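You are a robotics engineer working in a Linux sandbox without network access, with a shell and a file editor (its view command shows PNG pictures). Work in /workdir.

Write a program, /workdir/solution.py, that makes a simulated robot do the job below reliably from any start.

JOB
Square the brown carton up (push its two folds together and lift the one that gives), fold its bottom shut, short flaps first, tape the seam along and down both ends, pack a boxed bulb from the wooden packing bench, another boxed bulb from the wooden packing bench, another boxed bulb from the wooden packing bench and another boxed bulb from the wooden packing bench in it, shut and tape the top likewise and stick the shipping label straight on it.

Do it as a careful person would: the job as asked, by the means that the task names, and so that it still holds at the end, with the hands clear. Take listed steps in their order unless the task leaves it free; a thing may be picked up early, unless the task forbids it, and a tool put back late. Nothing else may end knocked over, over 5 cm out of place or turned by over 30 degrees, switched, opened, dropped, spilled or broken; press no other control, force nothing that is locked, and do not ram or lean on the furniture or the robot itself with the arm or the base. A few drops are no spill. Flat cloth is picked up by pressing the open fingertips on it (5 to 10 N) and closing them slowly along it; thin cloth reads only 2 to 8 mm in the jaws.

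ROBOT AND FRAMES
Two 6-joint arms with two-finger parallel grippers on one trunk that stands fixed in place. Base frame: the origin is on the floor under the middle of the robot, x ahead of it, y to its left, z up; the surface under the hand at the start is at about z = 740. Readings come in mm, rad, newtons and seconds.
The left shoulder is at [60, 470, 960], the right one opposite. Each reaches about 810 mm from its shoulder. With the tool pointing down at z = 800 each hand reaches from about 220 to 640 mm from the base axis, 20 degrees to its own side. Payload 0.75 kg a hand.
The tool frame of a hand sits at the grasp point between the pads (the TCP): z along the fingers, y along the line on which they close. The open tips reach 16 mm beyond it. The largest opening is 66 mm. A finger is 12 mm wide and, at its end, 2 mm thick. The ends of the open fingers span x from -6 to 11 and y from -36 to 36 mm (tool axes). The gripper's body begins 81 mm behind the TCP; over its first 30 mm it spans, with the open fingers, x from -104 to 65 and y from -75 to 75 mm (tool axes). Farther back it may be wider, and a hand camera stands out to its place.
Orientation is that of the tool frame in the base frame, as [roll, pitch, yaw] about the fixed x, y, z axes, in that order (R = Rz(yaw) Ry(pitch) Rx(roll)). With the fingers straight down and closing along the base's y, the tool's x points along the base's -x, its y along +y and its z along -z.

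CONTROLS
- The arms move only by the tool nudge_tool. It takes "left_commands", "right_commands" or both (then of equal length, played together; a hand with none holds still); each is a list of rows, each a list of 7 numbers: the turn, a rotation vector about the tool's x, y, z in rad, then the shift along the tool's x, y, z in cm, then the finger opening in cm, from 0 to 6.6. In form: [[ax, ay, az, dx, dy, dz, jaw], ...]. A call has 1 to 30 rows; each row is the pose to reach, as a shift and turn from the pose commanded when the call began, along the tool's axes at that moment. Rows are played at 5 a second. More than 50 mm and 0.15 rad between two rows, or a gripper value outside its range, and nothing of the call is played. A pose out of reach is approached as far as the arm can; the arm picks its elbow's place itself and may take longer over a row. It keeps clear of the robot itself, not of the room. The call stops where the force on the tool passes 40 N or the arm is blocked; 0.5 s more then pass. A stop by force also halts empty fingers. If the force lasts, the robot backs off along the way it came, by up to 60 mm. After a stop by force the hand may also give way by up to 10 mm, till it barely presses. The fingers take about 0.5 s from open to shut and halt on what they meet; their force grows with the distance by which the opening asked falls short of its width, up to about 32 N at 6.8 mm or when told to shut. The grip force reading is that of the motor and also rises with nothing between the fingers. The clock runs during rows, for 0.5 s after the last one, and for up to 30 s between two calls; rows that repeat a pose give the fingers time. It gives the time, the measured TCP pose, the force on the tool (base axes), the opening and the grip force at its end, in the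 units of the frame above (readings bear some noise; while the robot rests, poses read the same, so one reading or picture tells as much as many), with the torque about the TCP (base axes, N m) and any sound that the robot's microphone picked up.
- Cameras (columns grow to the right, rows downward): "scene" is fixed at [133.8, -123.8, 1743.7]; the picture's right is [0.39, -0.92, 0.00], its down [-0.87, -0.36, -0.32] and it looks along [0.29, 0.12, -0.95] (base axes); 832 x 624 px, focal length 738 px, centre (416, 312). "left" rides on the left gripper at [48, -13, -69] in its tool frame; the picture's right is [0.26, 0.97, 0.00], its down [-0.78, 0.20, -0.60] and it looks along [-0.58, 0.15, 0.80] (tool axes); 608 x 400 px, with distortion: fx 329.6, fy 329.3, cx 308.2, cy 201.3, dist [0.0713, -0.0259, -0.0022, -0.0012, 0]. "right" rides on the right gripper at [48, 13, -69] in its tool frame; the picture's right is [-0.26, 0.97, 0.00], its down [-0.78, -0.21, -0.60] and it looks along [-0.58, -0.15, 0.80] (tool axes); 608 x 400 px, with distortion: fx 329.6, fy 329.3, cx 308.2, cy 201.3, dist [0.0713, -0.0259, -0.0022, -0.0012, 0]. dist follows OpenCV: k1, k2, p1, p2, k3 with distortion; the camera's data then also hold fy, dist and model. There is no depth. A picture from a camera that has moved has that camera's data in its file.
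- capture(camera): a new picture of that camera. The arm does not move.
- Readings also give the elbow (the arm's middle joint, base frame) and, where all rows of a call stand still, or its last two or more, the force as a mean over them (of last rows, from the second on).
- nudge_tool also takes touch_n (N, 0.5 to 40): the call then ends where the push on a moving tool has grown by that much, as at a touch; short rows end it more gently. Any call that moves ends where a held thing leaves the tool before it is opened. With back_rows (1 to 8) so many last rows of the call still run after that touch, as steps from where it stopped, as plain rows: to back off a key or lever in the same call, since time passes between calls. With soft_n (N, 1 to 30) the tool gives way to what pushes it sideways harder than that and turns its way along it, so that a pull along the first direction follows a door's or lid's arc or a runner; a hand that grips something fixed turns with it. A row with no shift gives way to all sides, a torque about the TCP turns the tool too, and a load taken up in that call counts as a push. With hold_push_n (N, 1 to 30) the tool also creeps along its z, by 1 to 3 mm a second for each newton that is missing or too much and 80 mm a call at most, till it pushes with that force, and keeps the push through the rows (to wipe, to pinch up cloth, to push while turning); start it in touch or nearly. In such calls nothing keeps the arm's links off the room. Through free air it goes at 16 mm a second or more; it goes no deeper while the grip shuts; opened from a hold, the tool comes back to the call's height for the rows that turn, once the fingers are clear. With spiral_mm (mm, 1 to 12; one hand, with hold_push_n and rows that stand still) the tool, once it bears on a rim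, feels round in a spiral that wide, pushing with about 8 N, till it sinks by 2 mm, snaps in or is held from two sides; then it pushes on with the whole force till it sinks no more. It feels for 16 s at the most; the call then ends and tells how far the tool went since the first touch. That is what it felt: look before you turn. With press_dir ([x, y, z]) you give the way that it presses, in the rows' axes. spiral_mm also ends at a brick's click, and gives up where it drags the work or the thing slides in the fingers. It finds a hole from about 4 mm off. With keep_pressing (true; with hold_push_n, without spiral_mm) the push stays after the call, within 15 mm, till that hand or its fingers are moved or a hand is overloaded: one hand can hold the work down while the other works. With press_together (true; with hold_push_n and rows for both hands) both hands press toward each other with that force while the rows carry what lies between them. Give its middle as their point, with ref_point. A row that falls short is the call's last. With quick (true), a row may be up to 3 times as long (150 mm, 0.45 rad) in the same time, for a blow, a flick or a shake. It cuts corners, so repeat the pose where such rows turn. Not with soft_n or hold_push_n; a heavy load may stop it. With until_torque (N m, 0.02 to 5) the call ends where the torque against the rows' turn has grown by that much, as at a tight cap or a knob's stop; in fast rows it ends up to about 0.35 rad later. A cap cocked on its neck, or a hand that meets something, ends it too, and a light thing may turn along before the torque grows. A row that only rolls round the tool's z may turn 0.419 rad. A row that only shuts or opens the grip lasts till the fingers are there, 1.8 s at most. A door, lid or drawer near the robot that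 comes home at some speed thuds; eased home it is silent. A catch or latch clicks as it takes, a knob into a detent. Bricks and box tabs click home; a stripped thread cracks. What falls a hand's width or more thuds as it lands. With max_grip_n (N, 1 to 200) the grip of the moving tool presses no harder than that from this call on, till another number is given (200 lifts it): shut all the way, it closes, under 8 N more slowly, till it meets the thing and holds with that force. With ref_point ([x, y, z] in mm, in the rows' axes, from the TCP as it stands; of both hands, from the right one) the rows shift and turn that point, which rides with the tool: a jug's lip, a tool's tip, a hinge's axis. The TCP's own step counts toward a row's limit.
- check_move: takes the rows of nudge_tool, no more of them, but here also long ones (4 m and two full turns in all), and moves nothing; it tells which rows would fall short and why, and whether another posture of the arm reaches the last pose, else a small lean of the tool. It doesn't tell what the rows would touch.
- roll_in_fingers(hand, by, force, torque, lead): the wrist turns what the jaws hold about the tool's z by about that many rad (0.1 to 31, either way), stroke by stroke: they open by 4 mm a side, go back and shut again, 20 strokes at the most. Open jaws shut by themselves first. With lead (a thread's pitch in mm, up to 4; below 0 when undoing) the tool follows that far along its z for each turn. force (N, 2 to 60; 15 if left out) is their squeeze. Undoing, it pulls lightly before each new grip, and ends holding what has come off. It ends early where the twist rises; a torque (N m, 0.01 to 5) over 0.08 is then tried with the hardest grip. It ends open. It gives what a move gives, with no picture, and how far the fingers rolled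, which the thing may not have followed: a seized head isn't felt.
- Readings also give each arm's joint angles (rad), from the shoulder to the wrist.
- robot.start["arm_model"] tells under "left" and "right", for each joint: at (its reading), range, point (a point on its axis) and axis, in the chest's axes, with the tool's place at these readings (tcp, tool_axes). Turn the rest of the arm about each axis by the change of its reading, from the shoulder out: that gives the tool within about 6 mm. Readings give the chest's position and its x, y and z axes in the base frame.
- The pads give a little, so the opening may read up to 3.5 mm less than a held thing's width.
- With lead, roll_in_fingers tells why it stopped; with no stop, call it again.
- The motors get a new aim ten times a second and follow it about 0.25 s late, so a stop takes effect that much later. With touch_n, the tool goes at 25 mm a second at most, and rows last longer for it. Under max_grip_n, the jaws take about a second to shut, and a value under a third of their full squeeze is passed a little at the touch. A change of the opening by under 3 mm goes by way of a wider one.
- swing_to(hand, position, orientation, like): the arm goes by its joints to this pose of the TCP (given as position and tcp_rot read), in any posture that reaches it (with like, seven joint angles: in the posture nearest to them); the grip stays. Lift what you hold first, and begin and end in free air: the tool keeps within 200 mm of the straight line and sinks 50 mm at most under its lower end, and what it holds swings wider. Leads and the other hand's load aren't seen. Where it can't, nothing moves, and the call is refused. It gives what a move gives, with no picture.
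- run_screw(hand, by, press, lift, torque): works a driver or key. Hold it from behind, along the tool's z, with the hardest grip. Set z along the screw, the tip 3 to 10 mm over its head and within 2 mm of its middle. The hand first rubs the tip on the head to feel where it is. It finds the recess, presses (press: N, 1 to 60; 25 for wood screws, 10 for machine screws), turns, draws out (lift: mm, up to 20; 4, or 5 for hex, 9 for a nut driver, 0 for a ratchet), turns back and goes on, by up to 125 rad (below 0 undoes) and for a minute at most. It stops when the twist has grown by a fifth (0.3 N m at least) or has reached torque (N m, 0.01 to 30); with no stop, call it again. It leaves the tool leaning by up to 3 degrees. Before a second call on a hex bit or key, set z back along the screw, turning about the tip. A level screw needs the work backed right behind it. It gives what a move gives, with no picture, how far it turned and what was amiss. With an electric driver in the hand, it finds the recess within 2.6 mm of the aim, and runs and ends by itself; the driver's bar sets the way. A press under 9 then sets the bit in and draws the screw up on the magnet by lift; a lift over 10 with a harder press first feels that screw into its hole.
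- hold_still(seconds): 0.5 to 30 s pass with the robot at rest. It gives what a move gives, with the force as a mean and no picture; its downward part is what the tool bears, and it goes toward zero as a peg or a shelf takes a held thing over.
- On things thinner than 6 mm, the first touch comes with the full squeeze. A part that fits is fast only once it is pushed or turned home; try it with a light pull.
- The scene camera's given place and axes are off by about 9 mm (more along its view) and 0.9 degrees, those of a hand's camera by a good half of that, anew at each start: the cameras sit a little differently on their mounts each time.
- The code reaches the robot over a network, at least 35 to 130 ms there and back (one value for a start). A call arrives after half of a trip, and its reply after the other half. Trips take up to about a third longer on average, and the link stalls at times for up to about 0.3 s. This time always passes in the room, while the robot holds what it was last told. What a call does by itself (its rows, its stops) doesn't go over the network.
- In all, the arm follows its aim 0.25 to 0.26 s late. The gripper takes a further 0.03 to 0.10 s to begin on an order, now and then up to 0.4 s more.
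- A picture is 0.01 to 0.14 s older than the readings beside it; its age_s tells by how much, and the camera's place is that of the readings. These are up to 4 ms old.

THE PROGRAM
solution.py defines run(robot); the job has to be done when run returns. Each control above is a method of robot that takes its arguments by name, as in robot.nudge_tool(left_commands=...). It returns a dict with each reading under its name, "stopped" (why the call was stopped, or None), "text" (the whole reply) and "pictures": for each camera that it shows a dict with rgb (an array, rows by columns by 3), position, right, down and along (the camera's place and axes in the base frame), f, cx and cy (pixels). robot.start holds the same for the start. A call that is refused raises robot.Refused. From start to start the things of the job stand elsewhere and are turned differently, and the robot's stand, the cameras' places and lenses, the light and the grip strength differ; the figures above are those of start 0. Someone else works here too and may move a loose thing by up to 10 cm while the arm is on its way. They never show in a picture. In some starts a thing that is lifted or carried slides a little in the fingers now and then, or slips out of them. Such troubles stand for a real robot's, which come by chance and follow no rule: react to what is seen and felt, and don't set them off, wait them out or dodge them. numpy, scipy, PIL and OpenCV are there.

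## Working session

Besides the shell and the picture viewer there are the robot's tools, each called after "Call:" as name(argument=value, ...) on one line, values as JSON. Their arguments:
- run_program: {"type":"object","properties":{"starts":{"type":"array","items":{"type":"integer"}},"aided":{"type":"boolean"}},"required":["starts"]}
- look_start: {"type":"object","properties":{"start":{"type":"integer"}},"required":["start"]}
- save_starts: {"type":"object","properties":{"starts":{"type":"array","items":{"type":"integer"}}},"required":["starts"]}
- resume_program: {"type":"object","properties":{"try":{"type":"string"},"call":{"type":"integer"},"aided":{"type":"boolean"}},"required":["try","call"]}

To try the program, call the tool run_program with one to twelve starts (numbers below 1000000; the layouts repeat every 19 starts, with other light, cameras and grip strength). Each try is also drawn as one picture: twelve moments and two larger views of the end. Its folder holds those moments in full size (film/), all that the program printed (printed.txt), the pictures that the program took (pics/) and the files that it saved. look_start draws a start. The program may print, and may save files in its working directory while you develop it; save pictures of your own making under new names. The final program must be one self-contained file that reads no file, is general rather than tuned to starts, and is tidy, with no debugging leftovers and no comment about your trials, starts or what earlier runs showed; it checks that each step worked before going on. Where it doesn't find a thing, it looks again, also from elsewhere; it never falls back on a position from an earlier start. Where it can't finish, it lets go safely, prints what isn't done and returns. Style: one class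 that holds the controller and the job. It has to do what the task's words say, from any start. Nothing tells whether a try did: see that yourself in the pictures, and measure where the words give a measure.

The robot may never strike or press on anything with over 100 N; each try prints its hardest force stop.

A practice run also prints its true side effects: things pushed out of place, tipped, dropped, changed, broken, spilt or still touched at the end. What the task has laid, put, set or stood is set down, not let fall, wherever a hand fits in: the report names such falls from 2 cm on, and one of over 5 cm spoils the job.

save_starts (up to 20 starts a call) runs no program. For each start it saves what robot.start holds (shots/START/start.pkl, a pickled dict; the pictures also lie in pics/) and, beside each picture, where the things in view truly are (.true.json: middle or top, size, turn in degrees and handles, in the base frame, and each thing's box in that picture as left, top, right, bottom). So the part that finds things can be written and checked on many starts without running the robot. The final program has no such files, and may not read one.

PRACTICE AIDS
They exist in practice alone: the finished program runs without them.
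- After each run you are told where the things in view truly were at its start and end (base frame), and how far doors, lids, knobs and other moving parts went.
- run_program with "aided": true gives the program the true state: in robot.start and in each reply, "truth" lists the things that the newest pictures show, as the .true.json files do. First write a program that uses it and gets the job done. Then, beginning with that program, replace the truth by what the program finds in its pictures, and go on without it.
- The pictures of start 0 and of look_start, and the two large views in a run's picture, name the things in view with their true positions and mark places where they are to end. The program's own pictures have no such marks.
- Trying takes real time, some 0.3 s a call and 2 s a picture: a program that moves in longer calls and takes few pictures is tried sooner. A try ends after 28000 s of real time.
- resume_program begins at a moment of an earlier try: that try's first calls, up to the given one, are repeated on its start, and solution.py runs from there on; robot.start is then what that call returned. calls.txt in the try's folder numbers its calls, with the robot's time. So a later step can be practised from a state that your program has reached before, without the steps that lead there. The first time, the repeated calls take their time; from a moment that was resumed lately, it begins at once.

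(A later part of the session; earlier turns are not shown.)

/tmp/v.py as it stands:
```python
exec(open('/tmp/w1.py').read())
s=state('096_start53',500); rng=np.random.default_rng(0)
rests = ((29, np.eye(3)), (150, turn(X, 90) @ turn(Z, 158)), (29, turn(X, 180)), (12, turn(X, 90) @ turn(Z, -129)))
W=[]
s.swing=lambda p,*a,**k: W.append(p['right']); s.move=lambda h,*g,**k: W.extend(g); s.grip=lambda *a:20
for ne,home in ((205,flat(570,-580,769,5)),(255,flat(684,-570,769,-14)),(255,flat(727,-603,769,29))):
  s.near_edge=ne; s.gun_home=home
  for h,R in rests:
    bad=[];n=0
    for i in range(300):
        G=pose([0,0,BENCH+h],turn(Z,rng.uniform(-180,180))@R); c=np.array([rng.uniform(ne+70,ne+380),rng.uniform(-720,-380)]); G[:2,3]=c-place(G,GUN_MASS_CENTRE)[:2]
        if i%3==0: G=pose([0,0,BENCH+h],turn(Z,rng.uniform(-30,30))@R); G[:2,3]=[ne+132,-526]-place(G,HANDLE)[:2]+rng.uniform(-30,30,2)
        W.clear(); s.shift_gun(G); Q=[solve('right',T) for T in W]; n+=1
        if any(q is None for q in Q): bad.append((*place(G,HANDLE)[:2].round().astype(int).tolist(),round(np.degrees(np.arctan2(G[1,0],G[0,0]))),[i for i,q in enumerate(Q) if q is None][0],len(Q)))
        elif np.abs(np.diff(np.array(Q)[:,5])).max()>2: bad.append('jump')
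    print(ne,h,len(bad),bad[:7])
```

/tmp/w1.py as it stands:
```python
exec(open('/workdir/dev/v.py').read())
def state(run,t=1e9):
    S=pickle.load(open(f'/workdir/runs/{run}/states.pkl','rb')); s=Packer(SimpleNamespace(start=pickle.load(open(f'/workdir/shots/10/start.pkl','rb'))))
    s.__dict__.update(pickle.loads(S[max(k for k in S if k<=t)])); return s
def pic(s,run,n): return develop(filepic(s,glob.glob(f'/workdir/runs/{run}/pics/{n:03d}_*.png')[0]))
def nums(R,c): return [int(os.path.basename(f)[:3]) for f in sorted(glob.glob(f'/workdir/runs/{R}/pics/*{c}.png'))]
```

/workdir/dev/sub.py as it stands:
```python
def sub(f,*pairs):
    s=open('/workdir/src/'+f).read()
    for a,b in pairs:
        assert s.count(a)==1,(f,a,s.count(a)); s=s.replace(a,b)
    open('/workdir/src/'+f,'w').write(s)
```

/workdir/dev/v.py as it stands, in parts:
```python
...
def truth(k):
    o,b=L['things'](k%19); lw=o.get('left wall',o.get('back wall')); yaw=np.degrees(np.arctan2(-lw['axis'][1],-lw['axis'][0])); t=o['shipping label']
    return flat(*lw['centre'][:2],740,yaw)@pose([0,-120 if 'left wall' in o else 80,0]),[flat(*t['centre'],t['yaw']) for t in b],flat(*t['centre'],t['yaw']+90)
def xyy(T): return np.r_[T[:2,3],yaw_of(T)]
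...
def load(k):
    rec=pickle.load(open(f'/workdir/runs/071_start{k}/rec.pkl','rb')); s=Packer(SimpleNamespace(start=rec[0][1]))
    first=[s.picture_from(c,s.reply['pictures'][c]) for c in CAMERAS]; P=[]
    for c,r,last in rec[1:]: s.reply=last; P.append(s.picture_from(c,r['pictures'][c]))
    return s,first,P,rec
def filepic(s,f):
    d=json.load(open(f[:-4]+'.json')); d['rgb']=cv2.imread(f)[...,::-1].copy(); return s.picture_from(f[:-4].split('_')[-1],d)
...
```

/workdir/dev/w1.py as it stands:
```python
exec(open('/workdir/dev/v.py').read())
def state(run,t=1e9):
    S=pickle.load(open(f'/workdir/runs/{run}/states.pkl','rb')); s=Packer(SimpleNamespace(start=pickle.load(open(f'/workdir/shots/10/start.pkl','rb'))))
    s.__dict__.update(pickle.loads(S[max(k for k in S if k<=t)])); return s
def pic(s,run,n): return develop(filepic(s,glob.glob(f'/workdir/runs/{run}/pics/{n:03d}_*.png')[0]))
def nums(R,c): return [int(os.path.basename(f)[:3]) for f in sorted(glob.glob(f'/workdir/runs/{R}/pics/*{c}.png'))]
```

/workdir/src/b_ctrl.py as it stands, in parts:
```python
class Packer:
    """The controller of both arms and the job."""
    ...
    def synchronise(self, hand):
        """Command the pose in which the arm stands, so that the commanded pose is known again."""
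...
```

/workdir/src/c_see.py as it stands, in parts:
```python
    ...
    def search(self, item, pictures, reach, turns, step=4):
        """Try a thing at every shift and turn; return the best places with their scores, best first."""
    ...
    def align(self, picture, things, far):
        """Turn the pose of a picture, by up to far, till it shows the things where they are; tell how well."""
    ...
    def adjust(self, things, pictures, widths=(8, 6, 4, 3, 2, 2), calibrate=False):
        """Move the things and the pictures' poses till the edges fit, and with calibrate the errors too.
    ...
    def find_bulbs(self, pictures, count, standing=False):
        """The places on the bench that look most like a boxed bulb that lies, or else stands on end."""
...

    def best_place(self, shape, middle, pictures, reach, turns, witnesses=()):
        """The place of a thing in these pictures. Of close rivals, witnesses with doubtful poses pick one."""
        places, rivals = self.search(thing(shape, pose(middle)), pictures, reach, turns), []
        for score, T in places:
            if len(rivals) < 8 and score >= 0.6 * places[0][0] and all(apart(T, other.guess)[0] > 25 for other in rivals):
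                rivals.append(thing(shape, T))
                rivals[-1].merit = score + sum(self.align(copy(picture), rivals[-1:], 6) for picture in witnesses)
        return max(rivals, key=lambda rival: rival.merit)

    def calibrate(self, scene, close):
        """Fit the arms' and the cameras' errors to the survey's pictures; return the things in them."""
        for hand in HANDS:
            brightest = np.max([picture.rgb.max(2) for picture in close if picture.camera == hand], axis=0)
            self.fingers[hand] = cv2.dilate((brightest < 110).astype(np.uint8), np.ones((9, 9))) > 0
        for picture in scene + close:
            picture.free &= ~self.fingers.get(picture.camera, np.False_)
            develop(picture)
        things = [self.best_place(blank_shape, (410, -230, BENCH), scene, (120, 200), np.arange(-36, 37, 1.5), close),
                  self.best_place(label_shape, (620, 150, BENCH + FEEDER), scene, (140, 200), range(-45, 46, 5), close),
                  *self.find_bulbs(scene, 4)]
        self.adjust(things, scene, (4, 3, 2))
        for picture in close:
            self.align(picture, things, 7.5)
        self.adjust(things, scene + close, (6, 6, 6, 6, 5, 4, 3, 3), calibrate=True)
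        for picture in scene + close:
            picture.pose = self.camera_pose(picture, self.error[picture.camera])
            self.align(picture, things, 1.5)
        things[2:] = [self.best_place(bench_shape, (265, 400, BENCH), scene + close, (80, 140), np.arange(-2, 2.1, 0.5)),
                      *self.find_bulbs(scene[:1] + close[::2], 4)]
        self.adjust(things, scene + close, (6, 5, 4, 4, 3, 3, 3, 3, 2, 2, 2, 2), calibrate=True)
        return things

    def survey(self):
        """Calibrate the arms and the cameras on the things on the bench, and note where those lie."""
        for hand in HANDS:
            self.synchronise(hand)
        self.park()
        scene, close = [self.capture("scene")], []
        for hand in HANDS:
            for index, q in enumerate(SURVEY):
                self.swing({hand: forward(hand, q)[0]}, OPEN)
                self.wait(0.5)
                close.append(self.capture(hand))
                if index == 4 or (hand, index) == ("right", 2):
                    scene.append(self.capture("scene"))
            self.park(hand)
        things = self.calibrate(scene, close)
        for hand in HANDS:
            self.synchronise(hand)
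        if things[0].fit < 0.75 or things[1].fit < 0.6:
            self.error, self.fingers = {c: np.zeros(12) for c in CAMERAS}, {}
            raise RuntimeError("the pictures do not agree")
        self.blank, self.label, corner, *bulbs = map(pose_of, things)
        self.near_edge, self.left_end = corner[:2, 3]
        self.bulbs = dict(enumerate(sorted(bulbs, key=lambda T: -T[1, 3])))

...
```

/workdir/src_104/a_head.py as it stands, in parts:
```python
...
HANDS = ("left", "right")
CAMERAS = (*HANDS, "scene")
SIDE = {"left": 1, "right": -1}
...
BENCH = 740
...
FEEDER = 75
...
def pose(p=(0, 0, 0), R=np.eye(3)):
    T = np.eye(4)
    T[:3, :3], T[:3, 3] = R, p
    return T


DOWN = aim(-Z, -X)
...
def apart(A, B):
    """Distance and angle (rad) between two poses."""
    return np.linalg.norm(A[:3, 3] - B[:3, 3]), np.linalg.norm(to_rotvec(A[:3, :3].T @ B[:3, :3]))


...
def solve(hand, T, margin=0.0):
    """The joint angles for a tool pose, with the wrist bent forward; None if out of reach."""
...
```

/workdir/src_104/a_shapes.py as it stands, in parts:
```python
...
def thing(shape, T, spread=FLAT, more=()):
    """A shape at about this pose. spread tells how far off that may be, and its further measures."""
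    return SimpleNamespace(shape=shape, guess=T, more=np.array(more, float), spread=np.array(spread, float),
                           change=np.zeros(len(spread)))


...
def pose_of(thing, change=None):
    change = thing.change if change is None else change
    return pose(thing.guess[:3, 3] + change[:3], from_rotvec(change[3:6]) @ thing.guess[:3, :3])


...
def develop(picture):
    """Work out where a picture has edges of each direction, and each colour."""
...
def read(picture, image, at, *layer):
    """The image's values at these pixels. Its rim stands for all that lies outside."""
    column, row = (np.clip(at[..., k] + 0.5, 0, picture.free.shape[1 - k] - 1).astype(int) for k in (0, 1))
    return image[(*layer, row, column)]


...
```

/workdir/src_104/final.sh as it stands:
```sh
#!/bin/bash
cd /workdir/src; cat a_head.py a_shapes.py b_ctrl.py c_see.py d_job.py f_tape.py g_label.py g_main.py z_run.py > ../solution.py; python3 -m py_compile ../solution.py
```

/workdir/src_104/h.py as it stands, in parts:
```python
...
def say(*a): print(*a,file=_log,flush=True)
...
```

```bash
cd /workdir; sed -n 25,45p dev/v.py | cut -c1-250; cat > /tmp/c1.py <<'E'
import sys
exec(open('/tmp/w1.py').read())
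def survey_pics(R,n0=0):
    s=Packer(SimpleNamespace(start=pickle.load(open(f'/workdir/shots/10/start.pkl','rb'))))
    S=state(R); s.on_tool=S.on_tool
    files=sorted(glob.glob(f'/workdir/runs/{R}/pics/*.png'),key=lambda f:int(os.path.basename(f).split('_')[0]))[3+n0*20:3+n0*20+20]
    park={h:solve(h,pose([300,420*SIDE[h],1000],DOWN)) for h in HANDS}; q=dict(park); scene=[];close=[]
    for f in files:
        if 'scene' in f:
            s.read_angles=lambda h:q[h]; scene.append(filepic(s,f))
        else:
            p=filepic(s,f); close.append(p); q=dict(park); q[p.camera]=p.angles
    for hand in HANDS:
        brightest = np.max([picture.rgb.max(2) for picture in close if picture.camera == hand], axis=0)
        s.fingers[hand] = cv2.dilate((brightest < 110).astype(np.uint8), np.ones((9, 9))) > 0
    return s,scene,close
if __name__=='__main__':
  for R in sys.argv[1:]:
    s,scene,close=survey_pics(R)
    for picture in scene + close:
        picture.free &= ~s.fingers.get(picture.camera, np.False_); develop(picture)
    print(R,'true',xyy(truth(int(R.split('start')[1]))[0]))
    places, rivals = s.search(thing(blank_shape, pose((410, -230, BENCH))), scene, (120, 200), np.arange(-36, 37, 1.5)), []
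    for score, T in places:
        if len(rivals) < 8 and score >= 0.6 * places[0][0] and all(apart(T, other.guess)[0] > 25 for other in rivals):
            rivals.append(thing(blank_shape, T))
            w=sum(s.align(copy(picture), rivals[-1:], 6) for picture in close)
            t=thing(blank_shape,T); s.adjust([t],[copy(p) for p in scene],(4,3,2))
            print(xyy(T),round(score),round(w),'fit',round(t.fit,2),t.count,xyy(pose_of(t)))
E
time python3 /tmp/c1.py 106_start215 099_start68
```

```text
def filepic(s,f):
    d=json.load(open(f[:-4]+'.json')); d['rgb']=cv2.imread(f)[...,::-1].copy(); return s.picture_from(f[:-4].split('_')[-1],d)
def robot_of(k):
    s=Packer(SimpleNamespace(start=pickle.load(open(f'/workdir/shots/{k}/start.pkl','rb'))))
    for c in CAMERAS: s.picture_from(c,s.reply['pictures'][c])
    if os.path.exists(f'/tmp/cal{k}.pkl'): s.error,s.fingers=pickle.load(open(f'/tmp/cal{k}.pkl','rb'))[:2]
    return s
106_start215 true [ 385.3 -278.3    6.3]
[ 378. -298.    6.] 180 473 fit 0.84 549.0 [ 378.5 -297.4    6. ]
[ 374. -262.    6.] 111 552 fit 0.7 567.0 [ 373.5 -261.8    6.3]
[ 370. -226.    6.] 110 402 fit 0.65 587.0 [ 369.9 -226.1    6.3]
099_start68 true [ 386.6 -199.2   16.3]
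[ 358.  -182.    16.5] 160 505 fit 0.67 580.0 [ 359.5 -183.7   16.1]
[ 426.  -406.    16.5] 109 288 fit 0.65 619.0 [ 425.7 -406.8   16.5]
[ 434.  -154.    16.5] 100 380 fit 0.55 592.0 [ 433.9 -154.5   16.3]
real	0m14.482s
user	0m14.110s
sys	0m0.440s
```

```bash
cd /workdir/src; python3 - <<'E'
exec(open('/workdir/dev/sub.py').read())
sub('c_see.py',('''    def best_place(self, shape, middle, pictures, reach, turns, witnesses=()):
        """The place of a thing in these pictures. Of close rivals, witnesses with doubtful poses pick one."""
''','''    def best_places(self, shape, middle, pictures, reach, turns, witnesses=()):
        """The rival places of a thing in these pictures, best first. Witnesses with doubtful poses have a say."""
'''),
('''                rivals[-1].merit = score + sum(self.align(copy(picture), rivals[-1:], 6) for picture in witnesses)
        return max(rivals, key=lambda rival: rival.merit)

    def calibrate(self, scene, close):
        """Fit the arms' and the cameras' errors to the survey's pictures; return the things in them."""
        for hand in HANDS:
            brightest = np.max([picture.rgb.max(2) for picture in close if picture.camera == hand], axis=0)
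            self.fingers[hand] = cv2.dilate((brightest < 110).astype(np.uint8), np.ones((9, 9))) > 0
        for picture in scene + close:
            picture.free &= ~self.fingers.get(picture.camera, np.False_)
            develop(picture)
        things = [self.best_place(blank_shape, (410, -230, BENCH), scene, (120, 200), np.arange(-36, 37, 1.5), close),
                  self.best_place(label_shape, (620, 150, BENCH + FEEDER), scene, (140, 200), range(-45, 46, 5), close),
                  *self.find_bulbs(scene, 4)]
        self.adjust(things, scene, (4, 3, 2))
''','''                rivals[-1].merit = score * (1 + sum(self.align(copy(picture), rivals[-1:], 6) for picture in witnesses))
        return sorted(rivals, key=lambda rival: -rival.merit)

    def fit_errors(self, things, scene, close):
        """Fit the arms' and the cameras' errors to the blank and the label; add the bench's corner and the bulbs."""
        things += self.find_bulbs(scene, 4)
        self.adjust(things, scene, (4, 3, 2))
'''),
('''        things[2:] = [self.best_place(bench_shape, (265, 400, BENCH), scene + close, (80, 140), np.arange(-2, 2.1, 0.5)),
''','''        things[2:] = [self.best_places(bench_shape, (265, 400, BENCH), scene + close, (80, 140), np.arange(-2, 2.1, 0.5))[0],
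'''),
('''2, 2, 2, 2), calibrate=True)
        return things
''','''2, 2, 2, 2), calibrate=True)
        return things

    def calibrate(self, scene, close):
        """Go through the likeliest places of the blank and the label till all pictures agree; return the things."""
        for hand in HANDS:
            brightest = np.max([picture.rgb.max(2) for picture in close if picture.camera == hand], axis=0)
            self.fingers[hand] = cv2.dilate((brightest < 110).astype(np.uint8), np.ones((9, 9))) > 0
        for picture in scene + close:
            picture.free &= ~self.fingers.get(picture.camera, np.False_)
            develop(picture)
        blanks = self.best_places(blank_shape, (410, -230, BENCH), scene, (120, 200), np.arange(-36, 37, 1.5), close)
        labels = self.best_places(label_shape, (620, 150, BENCH + FEEDER), scene, (140, 200), range(-45, 46, 5), close)
        for label, blank in product(labels[:2], blanks[:2]):
            things = self.fit_errors([thing(item.shape, item.guess) for item in (blank, label)],
                                     list(map(copy, scene)), list(map(copy, close)))
            if things[0].fit > 0.75 and things[1].fit > 0.6:
                return things
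            self.error = {c: np.zeros(12) for c in CAMERAS}
        self.fingers = {}
        raise RuntimeError("the pictures do not agree")
'''),
('''        things = self.calibrate(scene, close)
        for hand in HANDS:
            self.synchronise(hand)
        if things[0].fit < 0.75 or things[1].fit < 0.6:
            self.error, self.fingers = {c: np.zeros(12) for c in CAMERAS}, {}
            raise RuntimeError("the pictures do not agree")
        self.blank, self.label, corner, *bulbs = map(pose_of, things)
''','''        self.blank, self.label, corner, *bulbs = map(pose_of, self.calibrate(scene, close))
        for hand in HANDS:
            self.synchronise(hand)
'''))
E
grep -n "best_place" *.py; cat > /tmp/c2.py <<'E'
import sys
__name__='x'
exec(open('/tmp/c1.py').read())
for R in sys.argv[1:]:
    s,scene,close=survey_pics(R); fe=s.fit_errors
    def f(*a):
        t=fe(*a); print('  try',xyy(pose_of(t[0])),xyy(pose_of(t[1])),[round(x.fit,2) for x in t],flush=True); return t
    s.fit_errors=f
    tr=truth(int(R.split('start')[1])); print(R,'true',xyy(tr[0]),xyy(tr[2]),flush=True)
    try: s.calibrate(scene,close)
    except RuntimeError as e: print(e)
E
cd /workdir; (OMP_NUM_THREADS=1 python3 /tmp/c2.py 106_start215 091_start30 > /tmp/o1 2>&1 & OMP_NUM_THREADS=1 python3 /tmp/c2.py 099_start68 106_start222 > /tmp/o2 2>&1; wait); cat /tmp/o1 /tmp/o2
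```

```text
c_see.py:126:    def best_places(self, shape, middle, pictures, reach, turns, witnesses=()):
c_see.py:145:        things[2:] = [self.best_places(bench_shape, (265, 400, BENCH), scene + close, (80, 140), np.arange(-2, 2.1, 0.5))[0],
c_see.py:158:        blanks = self.best_places(blank_shape, (410, -230, BENCH), scene, (120, 200), np.arange(-36, 37, 1.5), close)
c_see.py:159:        labels = self.best_places(label_shape, (620, 150, BENCH + FEEDER), scene, (140, 200), range(-45, 46, 5), close)
106_start215 true [ 385.3 -278.3    6.3] [635.  73.  -5.]
  try [ 377.  -278.7    5.9] [628.6  70.9  -5.5] [np.float64(0.97), np.float64(1.0), np.float64(0.79), np.float64(0.97), np.float64(0.95), np.float64(0.97), np.float64(0.95)]
091_start30 true [ 386.6 -199.2   16.3] [645. 216.  -8.]
  try [ 383.8 -200.2   16.4] [642.1 213.4  -8.4] [np.float64(0.97), np.float64(1.0), np.float64(0.82), np.float64(0.97), np.float64(0.95), np.float64(0.94), np.float64(0.96)]
099_start68 true [ 386.6 -199.2   16.3] [645. 216.  -8.]
  try [ 383.9 -200.1   16.4] [642.4 213.6  -8.6] [np.float64(0.98), np.float64(1.0), np.float64(0.81), np.float64(0.97), np.float64(0.98), np.float64(0.94), np.float64(0.97)]
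106_start222 true [ 403.5 -196.2    9.8] [631. 168.  -7.]
  try [ 407.1 -195.6   10.5] [630.8 169.5  -6.7] [np.float64(0.96), np.float64(0.96), np.float64(0.86), np.float64(0.88), np.float64(0.9), np.float64(0.89), np.float64(0.87)]
```

```bash
cd /workdir; sed -i 's/\[round(x.fit,2) for x in t\]/[int(100*x.fit) for x in t]/' /tmp/c2.py; (OMP_NUM_THREADS=1 python3 /tmp/c2.py 100_start10{0,1,2,3,4} 105_start{116,211} > /tmp/o1 2>&1 & OMP_NUM_THREADS=1 python3 /tmp/c2.py 100_start10{5,6,7,8,9} 106_start{212,217} > /tmp/o2 2>&1; wait); cat /tmp/o1 /tmp/o2 | tr -s ' ' | paste - - | cut -c1-190; cd src; awk 'length>135' a_head.py a_shapes.py b_ctrl.py c_see.py d_job.py f_tape.py g_label.py g_main.py | wc -l; ./final.sh; tail -5 ../solution.py; cp ../solution.py /workdir/sol_final_107.py; rm -rf /workdir/src_107; cp -r /workdir/src /workdir/src_107
```

```text
100_start100 true [ 406.3 -175.9 -16.8] [642. 151. 5.]	 try [ 404.8 -180.2 -17.4] [643.8 144.2 4.6] [98, 96, 86, 97, 96, 96, 93]
100_start101 true [ 385.3 -278.3 6.3] [635. 73. -5.]	 try [ 376.4 -279.8 5.9] [628. 69.5 -5.6] [97, 99, 79, 95, 93, 94, 96]
100_start102 true [ 372.7 -204.1 -12.7] [562. 112. -3.]	 try [ 366.8 -204.2 -13.3] [558.9 110.5 -4.1] [98, 100, 97, 94, 92, 94, 95]
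100_start103 true [ 395.8 -187.8 8. ] [678. 167. 1.]	 try [ 393.2 -191.8 7.2] [679. 159.3 0.6] [96, 84, 85, 96, 95, 97, 94]
100_start104 true [ 422.1 -183.3 12.1] [589. 141. 1.]	 try [ 425.8 -182.2 12.3] [590.3 142.1 0.9] [97, 99, 96, 96, 95, 95, 96]
105_start116 true [ 403.3 -310. -10.4] [609. 80. -14.]	 try [ 401.7 -309.6 -10.4] [605.8 79.3 -14. ] [98, 99, 93, 95, 93, 95, 95]
105_start211 true [ 403.3 -310. -10.4] [609. 80. -14.]	 try [ 400.8 -310.6 -10.3] [604.8 78.5 -14.1] [98, 99, 94, 93, 96, 95, 96]
100_start105 true [ 390. -120. -0.] [575. 215. -0.]	 try [ 387.2 -119.1 -0.2] [572.3 214.2 -0.3] [98, 98, 99, 95, 91, 92, 92]
100_start106 true [ 386.6 -199.2 16.3] [645. 216. -8.]	 try [ 384.6 -200.8 16.4] [642.6 212.7 -8.5] [97, 98, 79, 96, 97, 91, 96]
100_start107 true [ 382.6 -236.2 16.3] [629. 134. -1.]	 try [ 380.4 -235.7 16. ] [626.8 133.4 -1.8] [97, 100, 82, 97, 94, 95, 95]
100_start108 true [ 403.5 -196.2 9.8] [631. 168. -7.]	 try [ 406.2 -194.7 10.4] [630.5 170.2 -6.7] [96, 99, 88, 95, 96, 96, 94]
100_start109 true [ 440. -170. -0.] [625. 165. -0.]	 try [ 442.4 -170.1 -0.2] [627.8 163.6 -0.2] [98, 99, 99, 93, 95, 96, 91]
106_start212 true [ 425.4 -177. -7.5] [662. 191. 13.]	 try [ 422.9 -180.1 -7.6] [661. 185.4 12.6] [98, 100, 99, 94, 97, 95, 95]
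106_start217 true [ 395.8 -187.8 8. ] [678. 167. 1.]	 try [ 393.2 -191.5 7.2] [678.8 159.5 0.7] [96, 88, 85, 95, 95, 95, 94]
0
        print("The carton is packed, taped and labelled.")


def run(robot):
    Packer(robot).run()
```

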